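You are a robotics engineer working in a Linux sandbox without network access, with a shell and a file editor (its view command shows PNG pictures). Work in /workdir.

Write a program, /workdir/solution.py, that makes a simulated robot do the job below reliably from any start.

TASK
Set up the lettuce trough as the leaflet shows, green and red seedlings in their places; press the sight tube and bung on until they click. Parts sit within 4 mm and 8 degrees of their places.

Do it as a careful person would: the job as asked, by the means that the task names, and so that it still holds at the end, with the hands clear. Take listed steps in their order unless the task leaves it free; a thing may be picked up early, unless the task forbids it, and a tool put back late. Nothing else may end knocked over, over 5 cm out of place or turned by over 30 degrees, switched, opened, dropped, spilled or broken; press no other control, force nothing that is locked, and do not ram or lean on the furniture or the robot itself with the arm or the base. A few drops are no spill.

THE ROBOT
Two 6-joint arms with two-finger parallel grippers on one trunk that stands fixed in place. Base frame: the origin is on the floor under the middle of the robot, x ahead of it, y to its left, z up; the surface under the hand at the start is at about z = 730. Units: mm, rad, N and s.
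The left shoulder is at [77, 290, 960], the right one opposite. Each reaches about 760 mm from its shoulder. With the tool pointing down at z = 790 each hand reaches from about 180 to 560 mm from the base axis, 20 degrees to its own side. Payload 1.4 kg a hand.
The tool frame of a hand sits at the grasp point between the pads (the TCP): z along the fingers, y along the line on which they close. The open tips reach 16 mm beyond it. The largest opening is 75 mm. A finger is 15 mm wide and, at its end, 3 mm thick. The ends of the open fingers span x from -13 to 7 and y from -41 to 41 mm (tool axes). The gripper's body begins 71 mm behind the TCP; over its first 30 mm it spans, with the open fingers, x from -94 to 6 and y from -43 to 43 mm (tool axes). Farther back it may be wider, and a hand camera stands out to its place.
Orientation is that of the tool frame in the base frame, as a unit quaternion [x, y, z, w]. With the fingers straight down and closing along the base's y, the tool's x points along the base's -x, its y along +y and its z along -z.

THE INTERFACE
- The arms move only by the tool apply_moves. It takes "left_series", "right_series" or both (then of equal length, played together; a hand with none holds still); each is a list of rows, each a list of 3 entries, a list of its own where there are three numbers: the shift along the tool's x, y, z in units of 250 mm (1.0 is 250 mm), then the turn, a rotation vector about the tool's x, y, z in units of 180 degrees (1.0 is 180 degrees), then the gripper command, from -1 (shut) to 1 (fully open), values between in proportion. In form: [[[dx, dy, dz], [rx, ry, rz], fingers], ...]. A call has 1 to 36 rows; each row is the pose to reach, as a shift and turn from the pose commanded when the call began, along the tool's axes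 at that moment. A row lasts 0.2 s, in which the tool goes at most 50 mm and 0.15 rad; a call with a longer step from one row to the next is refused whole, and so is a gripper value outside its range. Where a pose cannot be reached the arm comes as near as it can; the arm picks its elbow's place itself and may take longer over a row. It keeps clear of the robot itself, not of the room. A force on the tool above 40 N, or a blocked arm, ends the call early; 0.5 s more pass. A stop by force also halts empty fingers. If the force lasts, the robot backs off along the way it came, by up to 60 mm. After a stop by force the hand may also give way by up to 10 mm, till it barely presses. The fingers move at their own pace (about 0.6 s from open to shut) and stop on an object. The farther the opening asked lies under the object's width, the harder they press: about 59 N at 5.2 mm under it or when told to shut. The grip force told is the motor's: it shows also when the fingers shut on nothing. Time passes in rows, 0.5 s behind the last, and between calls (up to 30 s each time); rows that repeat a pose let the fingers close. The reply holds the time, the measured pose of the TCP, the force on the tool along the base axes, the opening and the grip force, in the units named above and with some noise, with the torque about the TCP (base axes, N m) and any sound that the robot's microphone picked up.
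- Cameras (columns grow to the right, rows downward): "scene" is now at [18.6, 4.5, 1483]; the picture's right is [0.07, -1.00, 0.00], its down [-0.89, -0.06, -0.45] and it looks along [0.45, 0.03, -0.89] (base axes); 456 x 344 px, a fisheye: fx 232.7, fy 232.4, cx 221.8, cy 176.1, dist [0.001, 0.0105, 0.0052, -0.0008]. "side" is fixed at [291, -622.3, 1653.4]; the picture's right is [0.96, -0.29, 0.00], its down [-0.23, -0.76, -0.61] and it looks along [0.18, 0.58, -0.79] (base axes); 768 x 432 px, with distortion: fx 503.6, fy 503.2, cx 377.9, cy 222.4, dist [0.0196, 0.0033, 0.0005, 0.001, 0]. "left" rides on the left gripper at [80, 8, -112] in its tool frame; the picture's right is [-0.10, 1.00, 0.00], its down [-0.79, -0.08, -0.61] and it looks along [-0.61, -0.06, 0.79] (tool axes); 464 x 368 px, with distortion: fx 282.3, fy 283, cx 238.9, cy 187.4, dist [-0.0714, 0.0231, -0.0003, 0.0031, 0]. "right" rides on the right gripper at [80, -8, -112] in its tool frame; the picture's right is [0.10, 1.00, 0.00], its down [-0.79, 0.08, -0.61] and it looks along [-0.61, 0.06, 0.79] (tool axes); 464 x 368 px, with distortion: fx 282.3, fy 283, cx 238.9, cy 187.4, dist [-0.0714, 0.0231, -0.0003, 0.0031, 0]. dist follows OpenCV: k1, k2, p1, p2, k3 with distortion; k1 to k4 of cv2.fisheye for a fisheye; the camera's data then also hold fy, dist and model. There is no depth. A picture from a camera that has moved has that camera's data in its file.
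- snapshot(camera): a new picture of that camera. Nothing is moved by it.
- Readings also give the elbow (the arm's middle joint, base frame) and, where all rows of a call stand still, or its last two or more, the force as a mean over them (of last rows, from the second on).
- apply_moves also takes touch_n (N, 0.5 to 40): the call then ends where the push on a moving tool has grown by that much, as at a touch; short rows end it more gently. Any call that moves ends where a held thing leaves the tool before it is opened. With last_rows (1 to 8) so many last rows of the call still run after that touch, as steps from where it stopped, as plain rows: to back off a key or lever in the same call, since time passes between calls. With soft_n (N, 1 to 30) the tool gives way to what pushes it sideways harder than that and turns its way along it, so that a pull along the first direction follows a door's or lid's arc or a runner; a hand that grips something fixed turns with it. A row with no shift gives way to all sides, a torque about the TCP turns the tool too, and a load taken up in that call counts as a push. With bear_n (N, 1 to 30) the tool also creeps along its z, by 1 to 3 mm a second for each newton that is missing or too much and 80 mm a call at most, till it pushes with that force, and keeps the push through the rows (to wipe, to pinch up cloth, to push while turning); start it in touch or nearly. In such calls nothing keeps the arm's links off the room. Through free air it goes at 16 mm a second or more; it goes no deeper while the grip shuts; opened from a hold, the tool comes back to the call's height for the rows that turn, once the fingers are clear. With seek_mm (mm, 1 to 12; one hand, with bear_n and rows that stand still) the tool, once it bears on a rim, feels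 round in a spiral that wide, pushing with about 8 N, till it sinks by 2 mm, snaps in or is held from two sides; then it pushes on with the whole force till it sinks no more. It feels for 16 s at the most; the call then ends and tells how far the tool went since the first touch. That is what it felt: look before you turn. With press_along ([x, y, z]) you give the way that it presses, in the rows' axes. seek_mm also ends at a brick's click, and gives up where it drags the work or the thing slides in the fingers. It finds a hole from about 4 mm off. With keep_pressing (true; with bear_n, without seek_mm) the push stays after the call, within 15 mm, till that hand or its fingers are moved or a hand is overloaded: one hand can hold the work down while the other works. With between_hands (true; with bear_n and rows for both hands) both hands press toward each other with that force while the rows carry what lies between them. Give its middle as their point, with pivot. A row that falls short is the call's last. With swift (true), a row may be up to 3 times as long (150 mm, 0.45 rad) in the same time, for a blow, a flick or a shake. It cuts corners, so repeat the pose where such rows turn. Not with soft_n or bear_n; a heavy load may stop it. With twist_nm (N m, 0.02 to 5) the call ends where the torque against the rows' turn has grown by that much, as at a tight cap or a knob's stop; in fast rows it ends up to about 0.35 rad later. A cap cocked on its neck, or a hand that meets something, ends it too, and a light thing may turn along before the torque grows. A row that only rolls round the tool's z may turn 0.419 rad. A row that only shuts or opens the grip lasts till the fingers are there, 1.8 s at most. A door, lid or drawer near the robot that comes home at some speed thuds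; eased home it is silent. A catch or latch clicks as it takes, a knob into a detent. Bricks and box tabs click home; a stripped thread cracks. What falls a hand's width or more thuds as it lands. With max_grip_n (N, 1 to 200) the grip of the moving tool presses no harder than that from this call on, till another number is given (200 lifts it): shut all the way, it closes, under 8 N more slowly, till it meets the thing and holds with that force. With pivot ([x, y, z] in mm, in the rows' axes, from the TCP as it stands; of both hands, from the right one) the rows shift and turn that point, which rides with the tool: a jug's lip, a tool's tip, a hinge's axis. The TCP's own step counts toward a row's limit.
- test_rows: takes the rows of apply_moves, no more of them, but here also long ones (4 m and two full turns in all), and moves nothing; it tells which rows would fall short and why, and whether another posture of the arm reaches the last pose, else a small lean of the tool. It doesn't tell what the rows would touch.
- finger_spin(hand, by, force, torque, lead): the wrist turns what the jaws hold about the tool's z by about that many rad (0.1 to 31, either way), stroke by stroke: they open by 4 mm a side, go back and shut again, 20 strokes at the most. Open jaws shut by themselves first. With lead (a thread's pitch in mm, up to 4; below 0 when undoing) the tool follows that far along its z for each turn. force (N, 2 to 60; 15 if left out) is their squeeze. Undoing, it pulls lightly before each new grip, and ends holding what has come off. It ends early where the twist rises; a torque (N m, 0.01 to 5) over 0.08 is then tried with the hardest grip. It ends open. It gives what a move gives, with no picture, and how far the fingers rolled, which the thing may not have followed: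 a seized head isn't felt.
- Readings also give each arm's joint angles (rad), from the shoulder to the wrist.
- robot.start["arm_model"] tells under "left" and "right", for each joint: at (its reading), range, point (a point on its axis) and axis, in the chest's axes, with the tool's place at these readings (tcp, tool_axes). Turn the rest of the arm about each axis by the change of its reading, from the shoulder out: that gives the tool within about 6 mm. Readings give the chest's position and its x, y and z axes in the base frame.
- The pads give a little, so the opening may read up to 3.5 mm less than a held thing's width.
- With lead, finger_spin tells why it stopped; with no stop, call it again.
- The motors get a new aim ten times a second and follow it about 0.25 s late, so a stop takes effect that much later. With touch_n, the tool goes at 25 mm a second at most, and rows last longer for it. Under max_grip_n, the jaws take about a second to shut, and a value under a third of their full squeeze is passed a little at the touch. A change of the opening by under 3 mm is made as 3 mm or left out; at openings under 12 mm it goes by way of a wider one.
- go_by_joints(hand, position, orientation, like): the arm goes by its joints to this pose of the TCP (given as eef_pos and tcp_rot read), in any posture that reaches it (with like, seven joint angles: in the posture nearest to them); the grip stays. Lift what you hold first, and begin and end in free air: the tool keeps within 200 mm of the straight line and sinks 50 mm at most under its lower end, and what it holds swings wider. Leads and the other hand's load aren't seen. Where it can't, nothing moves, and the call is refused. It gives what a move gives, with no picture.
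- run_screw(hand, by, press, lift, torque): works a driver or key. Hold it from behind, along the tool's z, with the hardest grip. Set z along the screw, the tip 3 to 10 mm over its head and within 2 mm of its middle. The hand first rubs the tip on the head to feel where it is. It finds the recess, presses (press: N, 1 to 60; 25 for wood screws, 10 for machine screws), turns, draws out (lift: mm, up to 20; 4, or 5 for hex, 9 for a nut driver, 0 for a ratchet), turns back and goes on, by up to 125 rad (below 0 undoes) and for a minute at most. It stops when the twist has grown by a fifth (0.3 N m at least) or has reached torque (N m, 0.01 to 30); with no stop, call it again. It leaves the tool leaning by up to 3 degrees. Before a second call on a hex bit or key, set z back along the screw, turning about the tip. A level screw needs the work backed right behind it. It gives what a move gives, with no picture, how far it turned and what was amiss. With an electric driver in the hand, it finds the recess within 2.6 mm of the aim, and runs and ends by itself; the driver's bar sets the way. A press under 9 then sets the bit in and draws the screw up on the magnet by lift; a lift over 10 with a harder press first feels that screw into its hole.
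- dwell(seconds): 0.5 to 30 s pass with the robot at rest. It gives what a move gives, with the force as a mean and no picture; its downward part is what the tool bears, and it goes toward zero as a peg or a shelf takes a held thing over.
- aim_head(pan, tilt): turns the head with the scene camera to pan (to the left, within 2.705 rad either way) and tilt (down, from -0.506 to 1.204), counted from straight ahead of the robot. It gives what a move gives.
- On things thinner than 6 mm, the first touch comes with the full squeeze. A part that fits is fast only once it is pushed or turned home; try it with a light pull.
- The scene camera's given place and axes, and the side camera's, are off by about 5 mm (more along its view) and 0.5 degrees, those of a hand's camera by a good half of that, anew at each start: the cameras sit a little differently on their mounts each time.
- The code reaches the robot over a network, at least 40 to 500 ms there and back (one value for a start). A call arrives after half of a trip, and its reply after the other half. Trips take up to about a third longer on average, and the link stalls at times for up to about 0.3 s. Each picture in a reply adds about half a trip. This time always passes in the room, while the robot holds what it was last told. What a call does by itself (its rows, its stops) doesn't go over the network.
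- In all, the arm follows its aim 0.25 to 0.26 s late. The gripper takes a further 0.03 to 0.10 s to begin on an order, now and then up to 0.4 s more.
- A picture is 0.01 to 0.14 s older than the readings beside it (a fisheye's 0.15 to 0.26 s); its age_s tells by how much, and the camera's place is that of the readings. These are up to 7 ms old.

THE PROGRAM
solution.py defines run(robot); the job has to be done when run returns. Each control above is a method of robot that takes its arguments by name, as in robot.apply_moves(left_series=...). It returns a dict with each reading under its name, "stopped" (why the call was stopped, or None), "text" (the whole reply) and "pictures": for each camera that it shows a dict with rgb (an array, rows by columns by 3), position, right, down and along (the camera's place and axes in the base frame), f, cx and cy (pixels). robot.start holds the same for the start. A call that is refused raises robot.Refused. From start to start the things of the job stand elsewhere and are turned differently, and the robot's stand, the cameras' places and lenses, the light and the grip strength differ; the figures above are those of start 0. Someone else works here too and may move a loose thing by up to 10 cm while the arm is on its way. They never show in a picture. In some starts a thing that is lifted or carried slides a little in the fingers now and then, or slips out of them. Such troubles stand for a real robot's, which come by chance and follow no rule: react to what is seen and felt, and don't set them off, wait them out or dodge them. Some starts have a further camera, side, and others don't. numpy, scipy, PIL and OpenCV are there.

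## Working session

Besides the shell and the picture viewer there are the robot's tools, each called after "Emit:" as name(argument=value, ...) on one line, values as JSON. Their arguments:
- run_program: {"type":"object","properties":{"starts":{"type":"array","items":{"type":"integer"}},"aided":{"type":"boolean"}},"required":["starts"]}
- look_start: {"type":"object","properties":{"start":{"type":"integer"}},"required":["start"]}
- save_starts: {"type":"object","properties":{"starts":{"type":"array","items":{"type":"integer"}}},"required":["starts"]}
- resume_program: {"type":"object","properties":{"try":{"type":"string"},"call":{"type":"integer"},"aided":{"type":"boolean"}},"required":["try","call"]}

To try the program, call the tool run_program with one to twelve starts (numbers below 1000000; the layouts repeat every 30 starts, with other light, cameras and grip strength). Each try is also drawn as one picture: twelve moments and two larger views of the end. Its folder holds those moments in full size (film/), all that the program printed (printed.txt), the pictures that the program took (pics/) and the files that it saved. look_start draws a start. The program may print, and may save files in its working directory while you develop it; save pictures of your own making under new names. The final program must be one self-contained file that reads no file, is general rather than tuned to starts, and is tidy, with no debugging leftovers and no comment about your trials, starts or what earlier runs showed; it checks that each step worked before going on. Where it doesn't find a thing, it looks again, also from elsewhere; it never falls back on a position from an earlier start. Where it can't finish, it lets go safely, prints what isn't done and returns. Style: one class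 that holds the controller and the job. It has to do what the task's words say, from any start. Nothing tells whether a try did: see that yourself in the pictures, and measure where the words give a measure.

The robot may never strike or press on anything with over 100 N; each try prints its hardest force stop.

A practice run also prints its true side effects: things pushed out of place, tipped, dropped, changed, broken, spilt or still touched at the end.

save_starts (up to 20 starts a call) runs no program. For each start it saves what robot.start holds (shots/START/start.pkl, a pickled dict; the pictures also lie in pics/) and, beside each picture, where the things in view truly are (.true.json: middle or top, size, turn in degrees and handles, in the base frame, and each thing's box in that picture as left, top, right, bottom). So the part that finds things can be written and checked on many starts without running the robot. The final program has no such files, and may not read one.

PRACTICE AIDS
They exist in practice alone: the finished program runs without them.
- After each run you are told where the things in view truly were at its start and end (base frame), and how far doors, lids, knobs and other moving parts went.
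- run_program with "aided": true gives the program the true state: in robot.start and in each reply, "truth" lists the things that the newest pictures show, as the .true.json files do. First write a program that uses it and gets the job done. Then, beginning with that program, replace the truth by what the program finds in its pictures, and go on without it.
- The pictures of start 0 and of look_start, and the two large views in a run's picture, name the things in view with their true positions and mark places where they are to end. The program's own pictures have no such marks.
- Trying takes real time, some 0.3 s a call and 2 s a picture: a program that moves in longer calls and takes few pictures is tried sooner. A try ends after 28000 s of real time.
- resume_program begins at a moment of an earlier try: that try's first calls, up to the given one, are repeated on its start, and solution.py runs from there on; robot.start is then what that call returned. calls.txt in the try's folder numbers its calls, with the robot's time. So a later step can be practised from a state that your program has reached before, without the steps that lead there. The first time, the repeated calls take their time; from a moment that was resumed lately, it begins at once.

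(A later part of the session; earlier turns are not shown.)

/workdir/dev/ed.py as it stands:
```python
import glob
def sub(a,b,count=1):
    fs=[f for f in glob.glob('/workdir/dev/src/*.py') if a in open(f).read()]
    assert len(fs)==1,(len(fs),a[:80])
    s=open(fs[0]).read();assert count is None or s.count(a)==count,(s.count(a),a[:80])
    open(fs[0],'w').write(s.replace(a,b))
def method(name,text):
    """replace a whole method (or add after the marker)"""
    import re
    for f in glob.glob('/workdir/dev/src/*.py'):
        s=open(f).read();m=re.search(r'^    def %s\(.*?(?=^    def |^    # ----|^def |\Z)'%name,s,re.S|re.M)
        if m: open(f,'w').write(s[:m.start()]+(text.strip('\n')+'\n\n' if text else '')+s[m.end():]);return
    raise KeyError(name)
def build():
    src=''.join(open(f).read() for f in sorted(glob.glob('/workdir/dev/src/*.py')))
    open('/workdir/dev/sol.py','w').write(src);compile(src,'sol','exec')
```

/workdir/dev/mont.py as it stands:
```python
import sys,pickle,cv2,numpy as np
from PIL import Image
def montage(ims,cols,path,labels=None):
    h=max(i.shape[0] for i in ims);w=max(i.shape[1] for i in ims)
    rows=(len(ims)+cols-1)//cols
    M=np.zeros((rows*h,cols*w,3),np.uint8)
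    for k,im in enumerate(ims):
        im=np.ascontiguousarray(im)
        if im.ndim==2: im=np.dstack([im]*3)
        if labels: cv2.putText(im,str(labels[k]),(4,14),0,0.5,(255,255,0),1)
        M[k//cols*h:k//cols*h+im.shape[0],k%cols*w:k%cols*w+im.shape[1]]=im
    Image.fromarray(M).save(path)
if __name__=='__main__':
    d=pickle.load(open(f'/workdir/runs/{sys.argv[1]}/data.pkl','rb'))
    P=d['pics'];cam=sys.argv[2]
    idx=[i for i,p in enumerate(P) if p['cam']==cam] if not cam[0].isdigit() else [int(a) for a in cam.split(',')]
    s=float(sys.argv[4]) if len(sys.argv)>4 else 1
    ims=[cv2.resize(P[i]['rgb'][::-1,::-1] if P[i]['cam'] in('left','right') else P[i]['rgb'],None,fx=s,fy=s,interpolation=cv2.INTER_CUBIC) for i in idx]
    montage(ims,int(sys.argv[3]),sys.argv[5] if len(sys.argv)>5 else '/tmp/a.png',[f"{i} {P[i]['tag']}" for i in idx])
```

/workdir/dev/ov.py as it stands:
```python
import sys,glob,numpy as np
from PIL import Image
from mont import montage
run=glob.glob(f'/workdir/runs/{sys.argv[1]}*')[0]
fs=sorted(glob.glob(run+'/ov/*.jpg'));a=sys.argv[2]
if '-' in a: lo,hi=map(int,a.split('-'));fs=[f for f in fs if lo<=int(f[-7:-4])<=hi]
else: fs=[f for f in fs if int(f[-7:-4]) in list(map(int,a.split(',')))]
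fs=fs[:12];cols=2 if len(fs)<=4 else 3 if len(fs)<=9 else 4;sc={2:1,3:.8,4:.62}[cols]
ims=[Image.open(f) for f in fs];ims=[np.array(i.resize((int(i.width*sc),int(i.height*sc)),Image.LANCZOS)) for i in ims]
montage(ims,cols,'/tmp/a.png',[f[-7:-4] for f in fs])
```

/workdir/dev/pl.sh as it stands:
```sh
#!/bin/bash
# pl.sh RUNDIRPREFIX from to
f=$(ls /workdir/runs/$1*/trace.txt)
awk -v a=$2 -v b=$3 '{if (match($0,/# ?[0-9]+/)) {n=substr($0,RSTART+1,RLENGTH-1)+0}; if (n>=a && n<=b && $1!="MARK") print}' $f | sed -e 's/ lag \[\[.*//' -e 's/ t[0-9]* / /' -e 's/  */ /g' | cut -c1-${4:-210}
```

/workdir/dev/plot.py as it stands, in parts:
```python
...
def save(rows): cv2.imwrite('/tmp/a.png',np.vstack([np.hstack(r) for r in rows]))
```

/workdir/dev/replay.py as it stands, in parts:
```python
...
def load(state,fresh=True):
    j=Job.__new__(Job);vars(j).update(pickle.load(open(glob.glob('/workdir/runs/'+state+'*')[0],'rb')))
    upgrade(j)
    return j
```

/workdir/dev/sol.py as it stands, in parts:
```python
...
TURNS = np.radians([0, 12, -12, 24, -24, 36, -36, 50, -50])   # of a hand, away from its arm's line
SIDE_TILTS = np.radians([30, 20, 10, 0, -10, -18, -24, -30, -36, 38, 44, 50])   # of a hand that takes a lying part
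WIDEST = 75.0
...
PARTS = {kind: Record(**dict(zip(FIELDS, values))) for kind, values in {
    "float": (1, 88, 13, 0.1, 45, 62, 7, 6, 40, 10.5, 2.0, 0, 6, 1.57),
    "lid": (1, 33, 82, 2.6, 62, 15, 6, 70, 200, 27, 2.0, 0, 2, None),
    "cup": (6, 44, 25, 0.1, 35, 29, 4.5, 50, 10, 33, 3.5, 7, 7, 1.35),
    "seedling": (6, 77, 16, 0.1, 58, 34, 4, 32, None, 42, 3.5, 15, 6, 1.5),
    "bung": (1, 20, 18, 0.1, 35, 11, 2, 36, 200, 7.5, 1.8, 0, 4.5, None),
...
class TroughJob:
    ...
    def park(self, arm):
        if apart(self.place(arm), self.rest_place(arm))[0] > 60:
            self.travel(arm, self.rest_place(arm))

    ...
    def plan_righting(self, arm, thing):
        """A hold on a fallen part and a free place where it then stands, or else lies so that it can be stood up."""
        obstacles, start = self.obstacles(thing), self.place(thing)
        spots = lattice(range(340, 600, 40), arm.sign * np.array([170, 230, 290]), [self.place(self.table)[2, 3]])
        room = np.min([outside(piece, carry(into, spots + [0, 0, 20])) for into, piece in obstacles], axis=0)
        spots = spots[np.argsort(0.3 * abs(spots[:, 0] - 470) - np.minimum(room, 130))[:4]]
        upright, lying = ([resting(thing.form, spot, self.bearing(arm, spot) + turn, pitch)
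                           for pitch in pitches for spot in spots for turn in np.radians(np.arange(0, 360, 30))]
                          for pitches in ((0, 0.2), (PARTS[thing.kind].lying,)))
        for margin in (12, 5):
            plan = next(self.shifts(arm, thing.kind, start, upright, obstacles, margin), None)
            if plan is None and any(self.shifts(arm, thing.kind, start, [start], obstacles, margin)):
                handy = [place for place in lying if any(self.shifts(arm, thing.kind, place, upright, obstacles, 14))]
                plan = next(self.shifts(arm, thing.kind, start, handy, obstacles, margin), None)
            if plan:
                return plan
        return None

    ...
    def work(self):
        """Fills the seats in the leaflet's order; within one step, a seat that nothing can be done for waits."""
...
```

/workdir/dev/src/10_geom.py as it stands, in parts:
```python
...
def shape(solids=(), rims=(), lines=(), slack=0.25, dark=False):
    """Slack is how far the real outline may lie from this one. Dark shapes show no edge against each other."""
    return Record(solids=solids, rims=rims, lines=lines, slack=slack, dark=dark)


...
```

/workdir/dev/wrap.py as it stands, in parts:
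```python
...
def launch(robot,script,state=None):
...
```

```bash
cd /workdir/dev; cat > e1.py <<'EOF'
import sys;sys.path.insert(0,'/workdir/dev')
from ed import *
sub('[30, 20, 10, 0, -10, -18, -24, -30, -36, 38, 44, 50]','[44, 38, -24, -30, -18, 30, 20, 10, 0, -10, 50]')
sub('((0, 0.2), (PARTS','((0.2, 0), (PARTS')
sub('upright, obstacles, 14))]','upright, obstacles, margin))]')
build()
EOF
python3 e1.py; ./pl.sh 041_start11 172 200; ls ../runs/041_start11/*.pkl | xargs -n1 basename | tr '\n' ' '; ./pl.sh 041_start15 190 210;  ls ../runs/041_start15/*.pkl | xargs -n1 basename | tr '\n' ' '
```

```text
#172 settle right off [-1.1 -0.3 -0.2] ang 0.1
#173 look right jump [ 0.2 0.4 -0.2] 0.1 cup24:0.79 seed25:0.68 | seedling true [ 42.1 107.8 128. ] tilt 2 err [ 1.9 1.4 -1.6] lean 0.3
#173 misfit seedling [-0.3 0. 48.4] lean 0.2 
#174 slide right off [-0.3 -0.5 1.8] F [-1.0, -0.5, 0.0] w 30.8
#175 look right jump [0.1 0.6 0.1] 0.1 cup28:0.71 cup37:0.78 seed7:0.00 | seedling true [ 42.1 107.8 99. ] tilt 2 err [ 2.4 1.5 -1.5] lean 0.2
#175 misfit seedling [ 0.4 0. 19.4] lean 0.2 
#176 fingers (44.8, 200) w 44.9 f 0.0
#177 slide right off [-0.5 0.2 -6.9] F [-0.4, 0.8, -0.7] w 44.9
#178 look right jump [ 0.7 -0. -0.6] 0.1 | seedling true [ 42.1 107.8 79. ] tilt 0 err [ 2. 1.6 -0.9] lean 0.1
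#178 leaves {'red': 0.41, 'green': 0.0}
#178 ==== END 8 OK
#178 ==== STEP 9 seedling green [ 44. 30. -21.]
#178 PLAN seedling [ 456.6 -270. 738.4] yaw 4 tilt 35 room 21 real 419
#179 travel right [ 453. -270.3 846.1] off [-0.8 1.3 -2.7] w 55.8
#180 look right jump [ 0.1 -0. 0.2] 0.3 | seedling true [ -23.6 -310.5 38. ] tilt 0 err [0.1 0.9 0.5] lean 0.0
#181 settle right off [-1.9 0. -2.9] ang 0.6
#182 look right jump [ 0.8 0.3 -0.4] 0.1 mat24:0.35 | seedling true [ -23.6 -310.5 38. ] tilt 0 err [0.1 0.9 0.5] lean 0.0
#183 fingers (32.8,) w 32.8 f 0.2
#184 fingers (30.299999999999997,) w 30.6 f 4.1
#185 slide right off [1.3 0.6 2.1] F [-0.6, -0.8, 0.4] w 30.6
#186 look right jump [ 0.7 -0.3 -0.3] 0.1 mat21:0.71 seed25:0.92 | seedling true [ -22.6 -309.4 71. ] tilt 0 err [ 1.4 0.8 -1.4] lean 1.2
 # 187 TEXT ['heard: thud', 'stopped in row 9 (right hand): the held thing left the tool; the commanded pose is now the measured one']
#187 travel right [524.1 66.5 879.8] off [-250.6 -208.8 34.5] w 29.8
#188 look right jump [0.6 0.2 0. ] 0.4 seed32:0.09 seed23:0.61 LOST seedling 
#188 ==== END 9 FAILED
#189 travel right [ 260. -450. 978.5] off [-1.6 0.7 -2.3] w 29.8
#190 look scene jump [ 1.5 -1.1 1. ] 0.1 tube7:0.43 
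#190 adopt seedling [ 477. -263. 738.] True
#190 ==== STEP 9 seedling green [ 44. 30. -21.]
#190 PLAN seedling [ 536.1 -271.7 738.1] yaw 3 tilt 35 room 18 real 441
#191 travel right [ 532.4 -271.9 845.8] off [-1. 1.3 0.2] w 55.8
#192 look right jump [ 0.5 -0.2 0.2] 0.2 seed19:0.79 | seedling true [ 58.4 -311. 39. ] tilt 4 err [-1.8 0.6 -0.5] lean 0.0
#193 settle right off [ 0.1 -0.3 0.2] ang 0.3
#194 look right jump [ 0.8 0.7 -1. ] 0.1 seed42:0.57 | seedling true [ 58.4 -311. 39. ] tilt 4 err [-1.8 0.6 -0.5] lean 0.0
#195 fingers (32.8,) w 32.8 f 0.0
#196 fingers (30.299999999999997,) w 30.6 f 4.3
#197 slide right off [-0.1 0.2 -1. ] F [0.8, 0.2, -0.3] w 30.6
#198 look right jump [ 0.4 0.3 -0.5] 0.1 seed19:0.47 seed18:1.00 | seedling true [ 58.4 -310. 68. ] tilt 3 err [-0.3 0. 0.7] lean 1.0
#199 travel right [524.7 67.6 880. ] off [-0.8 -0.4 0.4] w 30.6
#200 look right jump [ 1.2 -0.7 -0.3] 0.1 seed21:1.00 | seedling true [ 44.5 29.8 132. ] tilt 4 err [0.6 0.8 0.5] lean 0.3
#200 misfit seedling [ 1.3 -0.7 54.3] lean 0.3 
log.pkl s00_014.pkl s01_031.pkl s02_073.pkl s03_088.pkl s04_102.pkl s05_116.pkl s06_130.pkl s07_144.pkl s08_158.pkl s09_178.pkl s09_190.pkl s10_205.pkl s10_211.pkl s10_217.pkl s10_223.pkl s10_229.pkl s11_235.pkl s11_243.pkl s11_251.pkl s11_259.pkl s11_267.pkl s12_275.pkl s12_279.pkl s13_296.pkl s13_300.pkl s14_315.pkl s15_344.pkl #190 fingers (44.7, 200) w 44.8 f 0.0
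#191 slide right off [-0.4 -0.7 -7.5] F [-1.9, -0.8, -1.0] w 44.8
#192 look right jump [-0. -0.2 -0.1] 0.1 | seedling true [ 42.1 111.8 79. ] tilt 0 err [ 1.3 -2.7 -0.7] lean 0.1
#192 leaves {'red': 0.6, 'green': 0.0}
#192 ==== END 8 OK
#192 ==== STEP 9 seedling green [ 44. 30. -21.]
#192 PLAN seedling [ 467.2 -273.7 740.1] yaw 4 tilt 35 room 21 real 437
#193 travel right [ 463.5 -273.9 847.8] off [-2. 0.8 -3.8] w 55.7
#194 look right jump [1.1 1.6 0.1] 0.5 | seedling true [ -20.6 -310.4 38. ] tilt 0 err [-1.7 -0.3 0.5] lean 0.0
#195 settle right off [-1.5 0.6 -0.4] ang 0.5
#196 look right jump [ 0.6 -0.1 0.1] 0.1 | seedling true [ -20.6 -310.4 38. ] tilt 0 err [-1.7 -0.2 0.5] lean 0.0
#197 fingers (32.8,) w 32.6 f 0.1
#198 fingers (30.1,) w 30.4 f 4.3
#199 slide right off [1.9 0.3 2.1] F [0.6, -1.2, -0.7] w 30.4
#200 look right jump [ 0.5 -0.2 -0.3] 0.3 seed27:0.96 seed22:0.77 | seedling true [ -18.6 -309.4 71. ] tilt 1 err [-0.8 -0.6 -0.9] lean 1.7
 # 201 TEXT ['stopped in row 5 (right hand): the held thing left the tool; the commanded pose is now the measured one']
#201 travel right [533.3 64.4 884.5] off [-256.5 -228.7 38.2] w 29.8
#202 look right jump [ 0.2 0.1 -0.5] 0.2 seed28:0.18 LOST seedling 
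#202 ==== END 9 FAILED
#203 travel right [ 260. -450. 980.1] off [-1.5 2.4 -1.6] w 29.8
#204 look scene jump [ 0.4 -0.2 0.3] 0.0 tube7:0.43 
#204 adopt seedling [ 513. -239. 740.1] False
#204 adopt seedling [ 501. -245. 740.1] True
#204 ==== STEP 9 seedling green [ 44. 30. -21.]
#204 PLAN seedling [ 546.9 -274.5 740.2] yaw -21 tilt 35 room 14 real 462
#205 travel right [ 543.5 -273.2 847.9] off [ 0.3 -0.8 0.5] w 55.7
#206 look right jump [1.1 0.5 0.1] 0.2 | seedling true [ 59.4 -310. 38. ] tilt 0 err [-1.5 -0.7 0.5] lean 0.0
#207 settle right off [0.2 0.3 0. ] ang 0.1
#208 look right jump [ 0.9 -0.1 -0. ] 0.2 seed41:0.39 mat21:0.48 | seedling true [ 59.4 -310. 38. ] tilt 0 err [-1.5 -0.7 0.5] lean 0.0
#209 fingers (32.8,) w 32.6 f 0.0
#210 fingers (30.1,) w 30.4 f 4.3
log.pkl s00_010.pkl s01_027.pkl s02_072.pkl s03_089.pkl s04_103.pkl s04_107.pkl s05_121.pkl s05_132.pkl s06_146.pkl s07_160.pkl s08_174.pkl s09_192.pkl s09_204.pkl s10_219.pkl s10_225.pkl s10_231.pkl s10_237.pkl s10_243.pkl s11_249.pkl s11_271.pkl s12_290.pkl s12_308.pkl s12_323.pkl s12_332.pkl s12_336.pkl s13_344.pkl s14_361.pkl s15_386.pkl 
```

```bash
cd /workdir/dev; cat > rs.sh <<'EOF'
#!/bin/bash
# rs.sh RUN/STATE 'python statements using j'
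f=$(ls /workdir/runs/$1*.pkl)
cat > /workdir/solution.py <<E
import sys
sys.path.insert(0,'/workdir/dev')
from wrap import *
def script(j):
    ${2:-pass}
    j.work()
    for arm in (j.left,j.right): j.park(arm)
    print([ 'not done '+s.kind for s in j.seats if not s.thing])
def run(robot): launch(robot,script,'$f')
E
echo $f
EOF
chmod +x rs.sh; ./rs.sh 041_start11/s09_190 'j.lose(min(j.all_of("seedling"),key=lambda t:np.linalg.norm(j.place(t)[:2,3]-[477,-263])))'
```

```text
/workdir/runs/041_start11/s09_190.pkl
```

Emit:
resume_program(try="041_start11", call=190, aided=true)

```text
start 11: the program ran to its end; ended at 748 s after 180 calls; force stops 0; side effects: none; picture: runs/044_start11/film.png
truly, at the start (base frame, mm): lettuce trough middle [476.0, 36.0, 773.0], turned -92.0 degrees; level float middle [627.0, -204.0, 783.0], turned -92.0 degrees; trough lid middle [650.0, 31.0, 755.0], turned -92.0 degrees; net cup middle [460.0, 271.0, 761.0], turned -92.0 degrees; green lettuce seedling middle [445.0, -274.0, 777.0], turned -92.0 degrees; net cup middle [462.0, 346.0, 761.0], turned -92.0 degrees; red lettuce seedling middle [447.0, -199.0, 777.0], turned -42.0 degrees; net cup middle [464.0, 421.0, 761.0], turned -92.0 degrees; green lettuce seedling middle [525.0, -276.0, 777.0], turned 8.0 degrees; net cup middle [540.0, 269.0, 761.0], turned -92.0 degrees; red lettuce seedling middle [443.0, -349.0, 777.0], turned 58.0 degrees; net cup middle [542.0, 344.0, 761.0], turned -92.0 degrees; green lettuce seedling middle [523.0, -351.0, 777.0], turned 108.0 degrees; net cup middle [544.0, 419.0, 761.0], turned -92.0 degrees; red lettuce seedling middle [527.0, -201.0, 777.0], turned 158.0 degrees; sight tube middle [625.0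, -279.0, 762.0], turned -92.0 degrees
truly, at the end (base frame, mm): lettuce trough middle [474.0, 36.0, 773.0], turned -91.0 degrees; level float middle [503.0, -82.0, 787.0], turned -75.0 degrees; trough lid middle [474.0, 37.0, 816.0], turned -91.0 degrees; net cup middle [516.0, -12.0, 798.0], turned -143.0 degrees; green lettuce seedling middle [504.0, -293.0, 754.0], turned -86.0 degrees; net cup middle [518.0, 68.0, 798.0], turned -149.0 degrees; red lettuce seedling middle [519.0, 143.0, 818.0], turned -14.0 degrees; net cup middle [428.0, -9.0, 798.0], turned -148.0 degrees; green lettuce seedling middle [518.0, 66.0, 818.0], turned 43.0 degrees; net cup middle [519.0, 144.0, 798.0], turned -138.0 degrees; red lettuce seedling middle [518.0, -12.0, 818.0], turned 97.0 degrees; net cup middle [431.0, 67.0, 798.0], turned -152.0 degrees; green lettuce seedling middle [432.0, 146.0, 818.0], turned 164.0 degrees; net cup middle [431.0, 147.0, 798.0], turned -129.0 degrees; red lettuce seedling middle [430.0, 69.0, 818.0], turned -170.0 degrees; sight tube middle [625.0, -279.0, 762.0], turned -92.0 degrees
['not done seedling', 'not done bung', 'not done tube']
 SUM lid 1.0/0 float1 1.2/0 cup6 1.8/0 red3 1.5/0 green3 299.4/86 tube1 243.6/0
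 real 404 sim 748 calls 370
```

```bash
cd /workdir/dev; ./pl.sh 044 190 400 170 | grep -vE "misfit|fingers|slide|settle" | awk 'NR<28 || NR>70' | head -120
```

```text
#191 travel right [ 471.8 -265.7 919.5] off [-2. 1.9 1.9] w 75.0
#192 look right jump [ 0.4 0. -0.4] 0.3 seed18:0.72 fing58:1.00 fing65:0.97 
#192 adopt seedling [ 476.6 -268. 738.1] lean 0 head -0 True (15, np.float64(0.8666666666666667)) {'red': np.float64(0.15850663567138687), 'green': np.float64(0.001729920
#192 ==== STEP 9 seedling green [ 44. 30. -21.]
#192 PLAN seedling [ 536.1 -271.7 738.1] yaw 3 tilt 35 room 20 real 6
#193 travel right [ 532.5 -271.9 845.9] off [ 0.5 0.1 -0.7] w 56.0
#194 look right jump [ 0.2 0.1 -0.2] 0.2 seed22:0.73 | seedling true [ 58.4 -311. 39. ] tilt 4 err [-1.8 0.6 -0.5] lean 0.0
#196 look right jump [ 1. -0. -0.9] 0.2 seed40:0.40 mat16:0.56 | seedling true [ 58.4 -311. 39. ] tilt 4 err [-1.8 0.6 -0.5] lean 0.0
 # 198 TEXT ['stopped in row 2 (right hand): the held thing left the tool; the commanded pose is now the measured one']
#200 look right jump [ 0.4 0. -0.2] 0.1 seed19:0.21 seed22:0.82 | seedling true [ 57.4 -310. 68. ] tilt 3 err [-1.5 0.1 0.5] lean 0.6
#201 travel right [525.2 67.6 880. ] off [0.9 0.1 2. ] w 30.6
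#202 look right jump [ 0.6 -0.5 -0.4] 0.2 seed26:0.88 | seedling true [ 46.5 31.8 133. ] tilt 3 err [-0.8 0.1 1.2] lean 0.5
#204 look right jump [ 0.2 0. -0.5] 0.1 seed4:1.00 | seedling true [45.5 31.8 96. ] tilt 3 err [-0.6 -0.4 0.9] lean 0.4
#207 look right jump [-0.3 0.1 -0.3] 0.1 | seedling true [43.5 30.8 79. ] tilt 0 err [ 0.4 0.7 -0.8] lean 0.1
#207 leaves {'red': 0.01, 'green': 0.6}
#207 ==== END 9 OK
#207 ==== STEP 10 seedling green [-44. 108. -21.]
#207 PLAN seedling [ 534.5 -347.1 738.2] yaw -6 tilt 35 room 39 real 48
#208 travel right [ 530.9 -346.7 845.9] off [-3.1 -0.8 -2.2] w 55.6
#209 look right jump [ 0.8 0. -0.2] 0.0 seed5:0.20 | seedling true [ 55.7 -386.1 38. ] tilt 0 err [0.3 0.3 0.5] lean 0.0
#211 look right jump [ 1.1 0.1 -0.9] 0.2 seed27:0.22 mat53:0.74 | seedling true [ 55.7 -386.1 38. ] tilt 0 err [0.3 0.3 0.5] lean 0.0
#215 look right jump [ 0.5 0.3 -0.2] 0.1 seed14:0.14 seed31:1.00 | seedling true [ 53.7 -386.1 67. ] tilt 0 err [1.1 0.1 0.9] lean 0.7
#216 travel right [439.2 147.1 881.2] off [0.2 0.6 4.1] w 30.4
#217 look right jump [ 0.4 -0.6 0.2] 0.2 trou8:0.50 seed26:1.00 | seedling true [-43.9 109.3 135. ] tilt 0 err [0.6 0.3 1.5] lean 0.3
#219 look right jump [ 0.3 0.4 -0.2] 0.2 trou10:0.30 seed23:1.00 | seedling true [-43.9 109.3 128. ] tilt 0 err [0.5 0.8 0.8] lean 0.6
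#221 look right jump [ 0.9 -0.1 -0.6] 0.2 trou22:0.45 seed5:1.00 | seedling true [-43.9 109.3 95. ] tilt 0 err [0.5 1.5 0.9] lean 0.6
#224 look right jump [ 0.1 -0.5 -0.4] 0.1 | seedling true [-43.9 109.3 79. ] tilt 0 err [-0.2 0.4 -0.7] lean 0.1
#269 travel right [ 462.3 -285.8 791.7] off [-0.8 1.4 -2.5] w 30.0
#270 look right jump [-1.9 -0.4 0.6] 0.5 mat41:0.78 lid23:0.74 seed28:1.00 | seedling true [ -17.4 -322.4 45. ] tilt 86 err [ 0.3 3. -1.5] lean 85.8
#273 ==== END 13 FAILED
#273 ==== STEP 13 seedling green [-44. -48. -21.]
#273 RIGHT seedling [ 446.1 -315.5 751.7] head 61 pick [ 467.6 -276.1 763.7] yaw 61 tilt -24 put [ 454.6 -290.1 787.6] yaw 1 tilt 50 lean 11 took 0.1
#274 travel right [ 467.6 -276.1 821.7] off [ 0.2 -0.1 -0.5] w 56.0
#275 look right jump [-0. -1.2 -0.2] 0.5 mat48:0.67 | seedling true [ -14.4 -322.3 15. ] tilt 86 err [0. 1.3 8.6] lean 85.9
#277 look right jump [-0.3 -0.3 0.5] 0.1 seed60:0.53 mat31:0.68 | seedling true [ -14.4 -322.3 15. ] tilt 86 err [-0.1 1.4 8.7] lean 85.9
#277 ==== END 13 FAILED
#278 travel right [ 437.6 -304.9 919.6] off [ 1.4 -0.2 -0.5] w 75.0
#279 look right jump [ 0.2 0.4 -1.1] 0.2 fing62:1.00 fing66:0.95 
#279 adopt seedling [ 446. -315.4 751.9] lean 87 head 61 True (29, np.float64(0.896551724137931)) {'red': np.float64(0.009366131705545153), 'green': np.float64(0.58693833
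#279 ==== STEP 13 seedling green [-44. -48. -21.]
#279 RIGHT seedling [ 446. -315.4 751.9] head 61 pick [ 467.8 -276.1 763.5] yaw 61 tilt -24 put [ 454.6 -290.1 787.4] yaw 1 tilt 51 lean 11 took 0.0
#280 travel right [ 467.8 -276.1 821.5] off [0.9 0.1 2.2] w 56.0
#281 look right jump [-0. -1.2 0.8] 0.3 | seedling true [ -14.4 -322.3 15. ] tilt 86 err [-0.5 0.9 1.4] lean 86.0
#283 look right jump [-0.4 -0.6 -0. ] 0.2 mat31:0.68 | seedling true [ -14.4 -322.3 15. ] tilt 86 err [-0.7 0.9 1.6] lean 85.4
#287 look right jump [-0.2 0.2 0.2] 0.2 seed46:0.80 | seedling true [ -13.4 -322.3 45. ] tilt 86 err [-1.4 0.8 0.3] lean 83.9
#288 travel right [ 454.6 -290.1 817.4] off [-4.4 0.3 -5.1] w 30.4
#289 look right jump [ 0.4 -0. -0.8] 0.1 seed46:0.80 | seedling true [ -20.3 -329.4 64. ] tilt 13 err [ 0.6 0.3 -0.6] lean 10.2
#292 ==== END 13 FAILED
#292 ==== STEP 13 seedling green [-44. -48. -21.]
#292 PLAN seedling [ 454.2 -290.1 738.3] yaw 1 tilt 20 room 40 real 225
#293 travel right [ 454.7 -290.1 846.4] off [-0.1 0.1 -0.5] w 56.4
#294 look right jump [ 0.5 0.2 -0.5] 0.1 seed31:0.13 LOST seedling 
#294 ==== END 13 FAILED
#295 travel right [ 445.2 -283.5 919.7] off [-1.9 0.4 2.7] w 75.0
#296 look right jump [ 0.4 -0.6 -0.6] 0.2 mat79:0.65 fing62:1.00 fing66:1.00 
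#296 adopt seedling [ 470.6 -298.9 751.7] lean 86 head 2 True (26, np.float64(1.0)) {'red': np.float64(0.03534472345476683), 'green': np.float64(0.3871691893839334)}
#296 ==== STEP 13 seedling green [-44. -48. -21.]
#296 RIGHT seedling [ 470.6 -298.9 751.7] head 2 pick [ 504.6 -297.8 761.8] yaw 2 tilt 44 put [ 462.3 -285.7 761.7] yaw 61 tilt 44 lean 86 took 3.4
#297 travel right [ 504.6 -297.8 819.8] off [ 1.4 -0.9 1.6] w 56.0
#298 look right jump [-0. 1. -0.2] 0.2 | seedling true [ 28.9 -337.5 16. ] tilt 86 err [ 1.5 1. -0.3] lean 86.3
#300 look right jump [ 0.6 -0.2 -0.4] 0.3 | seedling true [ 28.9 -337.5 16. ] tilt 86 err [ 1.6 1. -0.5] lean 86.5
#304 look right jump [ 0.8 0.1 -0.2] 0.1 seed29:1.00 | seedling true [ 29.9 -337.5 46. ] tilt 86 err [ 2.6 0.6 -0. ] lean 85.8
#305 travel right [ 462.3 -285.7 791.7] off [-0.6 0.4 -1.3] w 30.3
#306 look right jump [-0.2 0.5 -0.4] 0.1 lid23:0.74 seed29:1.00 | seedling true [ -15.4 -322.3 45. ] tilt 86 err [ 0.3 2.3 -1.2] lean 85.6
#309 ==== END 13 FAILED
#309 ==== STEP 13 seedling green [-44. -48. -21.]
#309 ==== END 13 FAILED no plan
#310 travel right [ 437.6 -305. 919.7] off [-0.5 0.2 0.6] w 75.0
#311 look right jump [ 0.4 -0.6 -0.4] 0.1 fing62:1.00 fing66:0.97 
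#311 adopt seedling [ 446. -315.7 752.1] lean 87 head 61 True (29, np.float64(0.9655172413793104)) {'red': np.float64(0.0071134864329941), 'green': np.float64(0.559216155
#311 ==== STEP 13 seedling green [-44. -48. -21.]
#311 RIGHT seedling [ 446. -315.7 752.1] head 61 pick [ 467.6 -276.2 763.5] yaw 61 tilt -24 put [ 454.5 -290.1 787.4] yaw 1 tilt 51 lean 11 took 0.0
#312 travel right [ 467.6 -276.2 821.5] off [0.6 0.6 2.1] w 56.0
#313 look right jump [ 0.4 -0.5 0.5] 0.3 seed44:0.77 | seedling true [ -14.4 -322.3 15. ] tilt 86 err [-0.6 0.6 1.4] lean 86.6
#315 look right jump [-0.4 0.1 0.1] 0.2 mat28:0.75 tube9:0.78 | seedling true [ -14.4 -322.3 15. ] tilt 86 err [-0.8 0.6 1.5] lean 86.1
#319 look right jump [-0.2 -0.3 0.1] 0.1 seed48:0.79 | seedling true [ -15.4 -322.3 44. ] tilt 86 err [-0.9 0.8 0.3] lean 84.8
#320 travel right [ 454.5 -290.1 817.4] off [-4.7 0.1 -5.2] w 30.3
#321 look right jump [ 0.5 -0.2 -0.4] 0.1 seed48:0.77 | seedling true [ -22.3 -329.4 63. ] tilt 12 err [ 1. -0.1 -0.7] lean 10.3
#324 ==== END 13 FAILED
#324 ==== STEP 13 seedling green [-44. -48. -21.]
#324 PLAN seedling [ 454.2 -290.1 738.4] yaw 1 tilt 20 room 40 real 306
#325 travel right [ 454.7 -290.1 846.6] off [2. 0.2 1.3] w 56.4
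#326 look right jump [-0.4 0.2 -0.3] 0.1 seed32:0.72 | seedling true [ 25.7 -328.6 15. ] tilt 86 err [-25.6 -0.5 24.3] lean 0.0
#326 ==== END 13 FAILED
#326 ==== STEP 13 seedling green [-44. -48. -21.]
#326 PLAN seedling [ 478.3 -289.9 739.2] yaw 1 tilt 20 room 40 real 309
#327 travel right [ 478.8 -289.9 847.4] off [-0. -0.4 0.1] w 56.4
#328 look right jump [ 0.4 0.5 -0.1] 0.1 seed31:0.58 | seedling true [ 25.7 -328.6 15. ] tilt 86 err [-25.4 -0.6 24.4] lean 0.0
#330 look right jump [ 0.2 -0.1 -0.3] 0.0 seed45:0.60 | seedling true [ 25.7 -328.6 15. ] tilt 86 err [-25.3 -1.2 24.6] lean 0.0
#334 ==== END 13 FAILED
#335 travel right [ 469.6 -283.8 919.9] off [-0.6 -0.4 1.7] w 75.0
#336 look right jump [ 0.2 -0.3 -0.5] 0.2 fing62:1.00 fing66:1.00 
#336 adopt seedling [ 466.7 -291.2 752. ] lean 86 head 3 True (28, np.float64(1.0)) {'red': np.float64(0.015497956161215878), 'green': np.float64(0.460941706307009)}
#336 ==== STEP 13 seedling green [-44. -48. -21.]
#336 RIGHT seedling [ 466.7 -291.2 752. ] head 3 pick [ 500.6 -289.4 761.9] yaw 3 tilt 44 put [ 462.3 -285.8 761.9] yaw 61 tilt 44 lean 86 took 3.0
#337 travel right [ 500.6 -289.4 819.9] off [ 0.8 -0. 1. ] w 56.0
#338 look right jump [ 0.5 0.7 -0.3] 0.2 | seedling true [ 25.7 -328.6 15. ] tilt 86 err [1.2 0.5 0.5] lean 86.5
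#340 look right jump [ 0.3 0.2 -0.2] 0.1 | seedling true [ 25.7 -328.6 15. ] tilt 86 err [1.3 0.5 0.1] lean 86.5
#344 look right jump [ 0.8 0.2 -0.2] 0.1 seed26:1.00 | seedling true [ 25.7 -328.6 47. ] tilt 86 err [ 2.6 0.5 -1. ] lean 86.1
#345 travel right [ 462.3 -285.8 791.9] off [ 0.2 0.7 -2. ] w 30.3
#346 look right jump [-0.3 -0.3 0.1] 0.2 lid24:0.69 seed26:1.00 | seedling true [ -13.4 -321.3 45. ] tilt 86 err [ 0.1 2.4 -0.3] lean 85.5
#349 ==== END 13 FAILED
#349 ==== STEP 13 seedling green [-44. -48. -21.]
#349 RIGHT seedling [ 446.1 -315.5 751.8] head 61 pick [ 467.6 -276.1 763.8] yaw 61 tilt -24 put [ 454.6 -290.1 787.6] yaw 1 tilt 50 lean 11 took 0.0
#350 travel right [ 467.6 -276.1 821.8] off [ 0.6 -0.2 0.1] w 56.3
#351 look right jump [-0.2 -1.3 -0.3] 0.2 | seedling true [ -12.4 -322.3 15. ] tilt 86 err [0. 1.4 8.3] lean 85.9
#353 look right jump [-0.6 -0.7 0.1] 0.2 seed60:0.63 | seedling true [ -12.4 -322.3 15. ] tilt 86 err [0.1 1.5 8.4] lean 85.9
#357 look right jump [-0.5 0.1 -0. ] 0.3 seed44:0.64 | seedling true [ -12.4 -323.3 44. ] tilt 86 err [-0.6 2.4 8. ] lean 85.8
#358 travel right [ 454.6 -290.1 817.6] off [-3.1 -0.3 -3.3] w 30.0
#359 look right jump [ 0.7 0.2 -0.4] 0.1 seed44:0.66 | seedling true [ -11.3 -329.2 64. ] tilt 13 err [-7.5 0.3 2.8] lean 12.0
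#362 ==== END 13 FAILED
#362 ==== STEP 13 seedling green [-44. -48. -21.]
#362 PLAN seedling [ 454.2 -290.1 738.3] yaw 1 tilt 20 room 40 real 386
#363 travel right [ 454.7 -290.1 846.5] off [1. 0.4 1. ] w 56.0
#364 look right jump [ 0.1 0.2 -0.3] 0.2 seed31:0.19 LOST seedling 
#364 ==== END 13 FAILED
#365 travel right [ 445.2 -283.5 919.7] off [-1.6 -1.1 1.2] w 75.0
#366 look right jump [ 0.6 -0.5 -0.4] 0.0 mat77:0.66 fing62:1.00 fing66:1.00 
#366 adopt seedling [ 476. -291.6 751.8] lean 86 head 3 True (26, np.float64(1.0)) {'red': np.float64(0.025005554507031975), 'green': np.float64(0.4718420570052246)}
#367 travel right [ 467.1 -284.7 919.7] off [-1.7 0.4 2.6] w 75.0
```

```bash
cd /workdir/dev; ./pl.sh 044 269 294 170; python3 ov.py 044 192,275,277,281,283,287,289,294,296; python3 - <<'EOF'
import pickle,glob
d=pickle.load(open(glob.glob('/workdir/runs/044*/log.pkl')[0],'rb'))
for k,(n,kw,r) in enumerate(d['log']):
    if 288<=k+191<=294:
        print(k+191,n,[(t['centre'],t['tilt'],t['yaw']) for t in r.get('truth',[]) if 'seedling' in t['name'] and t['centre'][1]<-200], r.get('right_wrist_force'), r.get('right_eef_pos'))
EOF
```

```text
#269 travel right [ 462.3 -285.8 791.7] off [-0.8 1.4 -2.5] w 30.0
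#270 look right jump [-1.9 -0.4 0.6] 0.5 mat41:0.78 lid23:0.74 seed28:1.00 | seedling true [ -17.4 -322.4 45. ] tilt 86 err [ 0.3 3. -1.5] lean 85.8
#271 slide right off [-1.8 0.3 -1.4] F [0.4, 0.9, -0.5] w 30.0
#272 fingers (44.0, 200) w 43.9 f 0.1
#273 slide right off [-0.1 -1. 2.8] F [-0.9, -0.2, 0.1] w 43.9
#273 ==== END 13 FAILED
#273 ==== STEP 13 seedling green [-44. -48. -21.]
#273 RIGHT seedling [ 446.1 -315.5 751.7] head 61 pick [ 467.6 -276.1 763.7] yaw 61 tilt -24 put [ 454.6 -290.1 787.6] yaw 1 tilt 50 lean 11 took 0.1
#274 travel right [ 467.6 -276.1 821.7] off [ 0.2 -0.1 -0.5] w 56.0
#275 look right jump [-0. -1.2 -0.2] 0.5 mat48:0.67 | seedling true [ -14.4 -322.3 15. ] tilt 86 err [0. 1.3 8.6] lean 85.9
#276 settle right off [ 1.2 -0.1 -0.4] ang 0.3
#277 look right jump [-0.3 -0.3 0.5] 0.1 seed60:0.53 mat31:0.68 | seedling true [ -14.4 -322.3 15. ] tilt 86 err [-0.1 1.4 8.7] lean 85.9
#277 ==== END 13 FAILED
#278 travel right [ 437.6 -304.9 919.6] off [ 1.4 -0.2 -0.5] w 75.0
#279 look right jump [ 0.2 0.4 -1.1] 0.2 fing62:1.00 fing66:0.95 
#279 adopt seedling [ 446. -315.4 751.9] lean 87 head 61 True (29, np.float64(0.896551724137931)) {'red': np.float64(0.009366131705545153), 'green': np.float64(0.58693833
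#279 ==== STEP 13 seedling green [-44. -48. -21.]
#279 RIGHT seedling [ 446. -315.4 751.9] head 61 pick [ 467.8 -276.1 763.5] yaw 61 tilt -24 put [ 454.6 -290.1 787.4] yaw 1 tilt 51 lean 11 took 0.0
#280 travel right [ 467.8 -276.1 821.5] off [0.9 0.1 2.2] w 56.0
#281 look right jump [-0. -1.2 0.8] 0.3 | seedling true [ -14.4 -322.3 15. ] tilt 86 err [-0.5 0.9 1.4] lean 86.0
#282 settle right off [ 0.4 -0.2 0.3] ang 0.5
#283 look right jump [-0.4 -0.6 -0. ] 0.2 mat31:0.68 | seedling true [ -14.4 -322.3 15. ] tilt 86 err [-0.7 0.9 1.6] lean 85.4
#284 fingers (32.8,) w 33.0 f 0.1
#285 fingers (30.5,) w 30.4 f 2.0
#286 slide right off [-0.4 -0.6 -0.4] F [1.1, 0.2, -0.5] w 30.4
#287 look right jump [-0.2 0.2 0.2] 0.2 seed46:0.80 | seedling true [ -13.4 -322.3 45. ] tilt 86 err [-1.4 0.8 0.3] lean 83.9
#288 travel right [ 454.6 -290.1 817.4] off [-4.4 0.3 -5.1] w 30.4
#289 look right jump [ 0.4 -0. -0.8] 0.1 seed46:0.80 | seedling true [ -20.3 -329.4 64. ] tilt 13 err [ 0.6 0.3 -0.6] lean 10.2
#290 slide right off [1.1 0.3 0.5] F [-0.4, -0.5, 0.0] w 30.4
#291 fingers (44.4, 200) w 44.5 f 0.1
#292 slide right off [ 3.6 -0.3 5.3] F [-1.7, 0.6, 0.2] w 44.5
#292 ==== END 13 FAILED
#292 ==== STEP 13 seedling green [-44. -48. -21.]
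#292 PLAN seedling [ 454.2 -290.1 738.3] yaw 1 tilt 20 room 40 real 225
#293 travel right [ 454.7 -290.1 846.4] off [-0.1 0.1 -0.5] w 56.4
#294 look right jump [ 0.5 0.2 -0.5] 0.1 seed31:0.13 LOST seedling 
#294 ==== END 13 FAILED
288 apply_moves [([448.0, -293.0, 803.0], 13, -103.0)] [0.0, -0.2, -1.6] [441.3, -294.3, 807.2]
289 snapshot [([448.0, -293.0, 803.0], 13, -103.0)] None None
290 apply_moves [([453.0, -293.0, 779.0], 20, -103.0)] [-0.4, -0.5, 0.0] [447.1, -293.9, 782.1]
291 apply_moves [([497.0, -302.0, 755.0], 86, -87.0)] [-0.7, 0.5, -0.2] [447.2, -293.9, 782.2]
292 apply_moves [([497.0, -302.0, 755.0], 86, -87.0)] [-1.7, 0.6, 0.2] [451.2, -294.0, 848.7]
293 apply_moves [([497.0, -302.0, 755.0], 86, -87.0)] [-0.2, 0.6, -0.4] [444.0, -294.0, 845.6]
294 snapshot [([497.0, -302.0, 755.0], 86, -87.0)] None None
```

View /tmp/a.png

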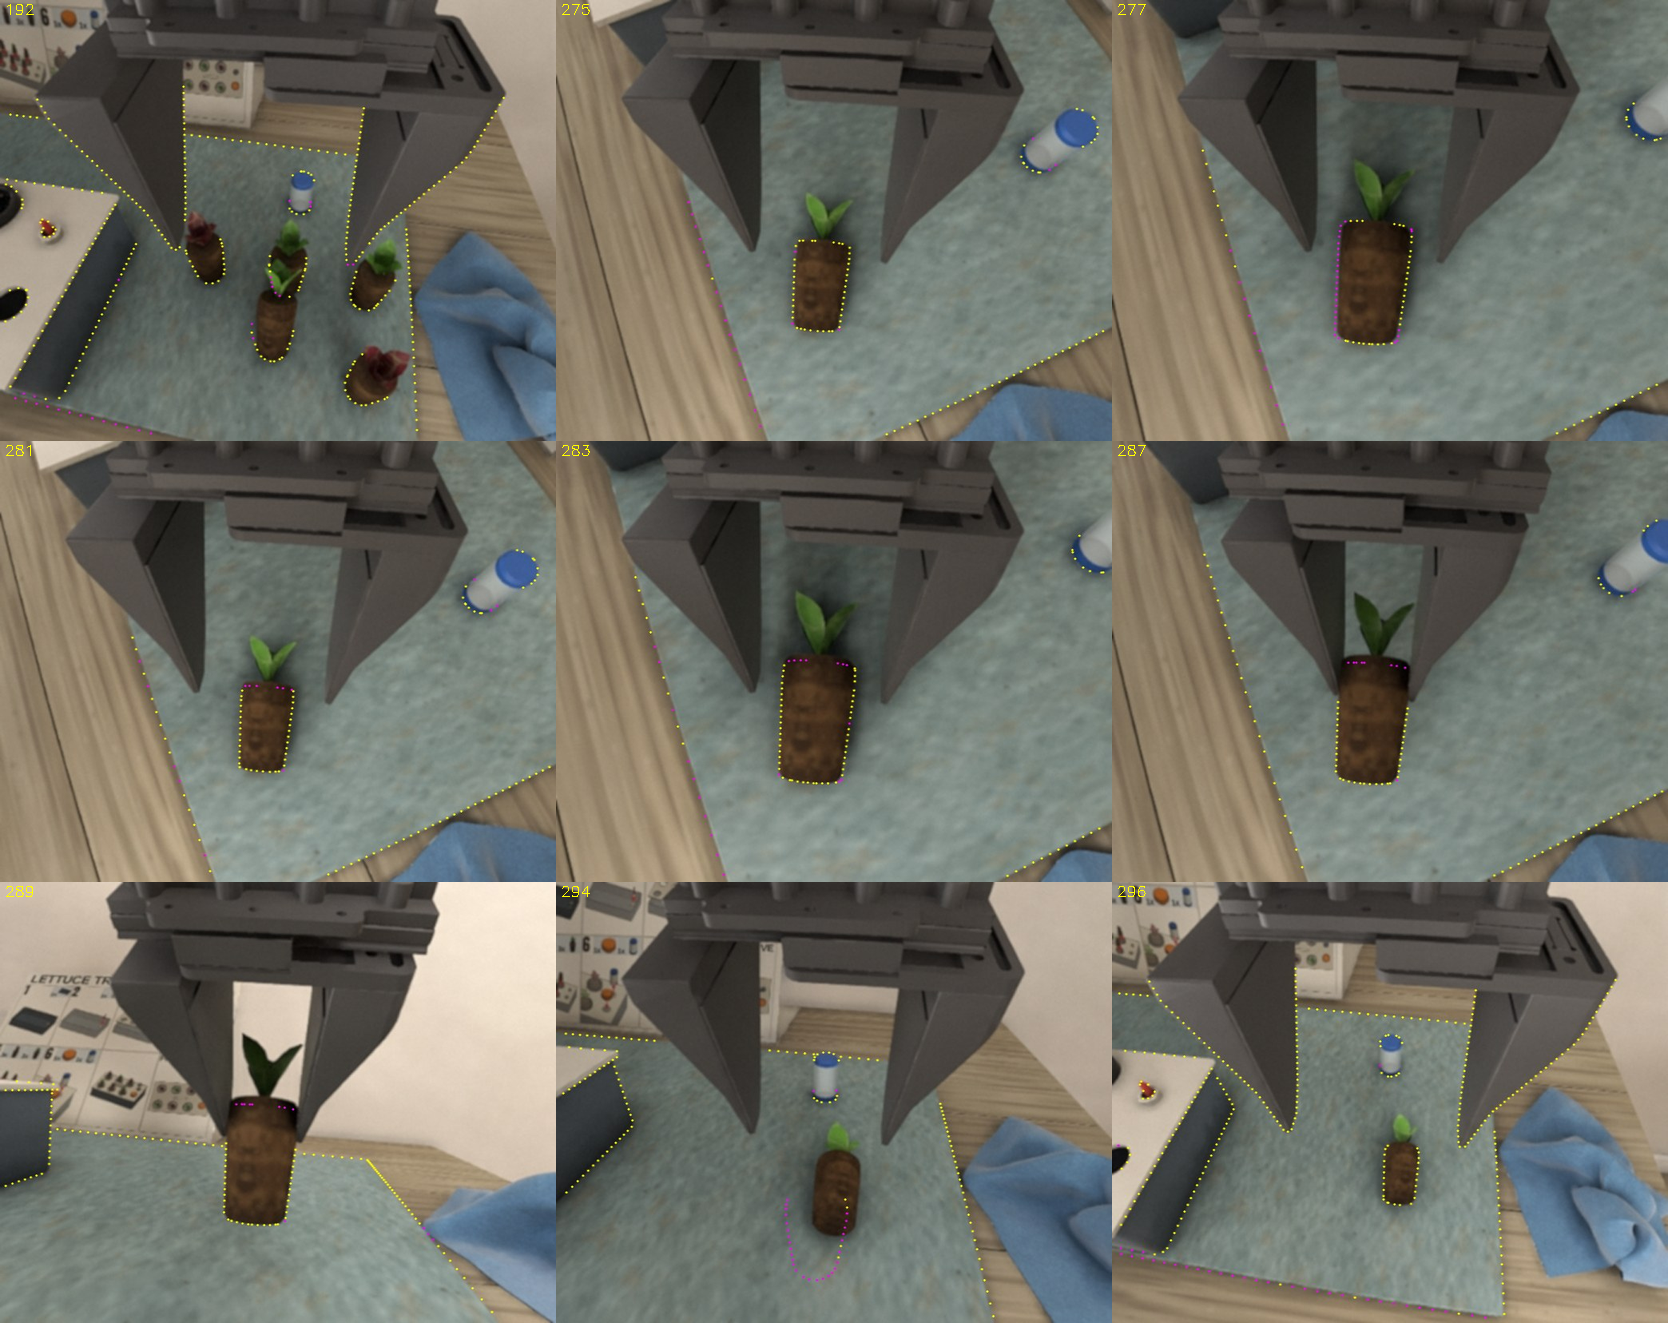

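```bash
cd /workdir/dev; python3 - <<'EOF'
import pickle,glob,cv2,numpy as np
from PIL import Image
d=pickle.load(open(glob.glob('/workdir/runs/044*/log.pkl')[0],'rb'))
ims=[]
for k in (283,289,300):
    r=d['log'][k-191][2];p=r['pictures']['right']['rgb'][::-1,::-1]
    o=np.array(Image.open(glob.glob('/workdir/runs/044*/ov/%03d.jpg'%k)[0]))
    y0,x0={283:(110,160),289:(115,160),300:(130,160)}[k]
    a=cv2.resize(p[y0:y0+190,x0:x0+120],None,fx=3.6,fy=3.6,interpolation=cv2.INTER_CUBIC);a=np.clip((a/255.)**.6*255,0,255).astype(np.uint8)
    b=cv2.resize(o[int(y0*1.5):int((y0+190)*1.5),int(x0*1.5):int((x0+120)*1.5)],a.shape[1::-1],interpolation=cv2.INTER_CUBIC)
    ims.append(np.vstack([a,b]))
Image.fromarray(np.hstack(ims)).save('/tmp/a.png')
print([t for t in d['log'][289-191][2]['truth'] if 'seedling' in t['name']][0])
EOF
```

```text
{'name': 'green lettuce seedling', 'centre': [448.0, -293.0, 803.0], 'size': [32.0, 32.0, 77.0], 'yaw': -103.0, 'tilt': 13, 'foot_top_z': [761.0, 845.0]}
```

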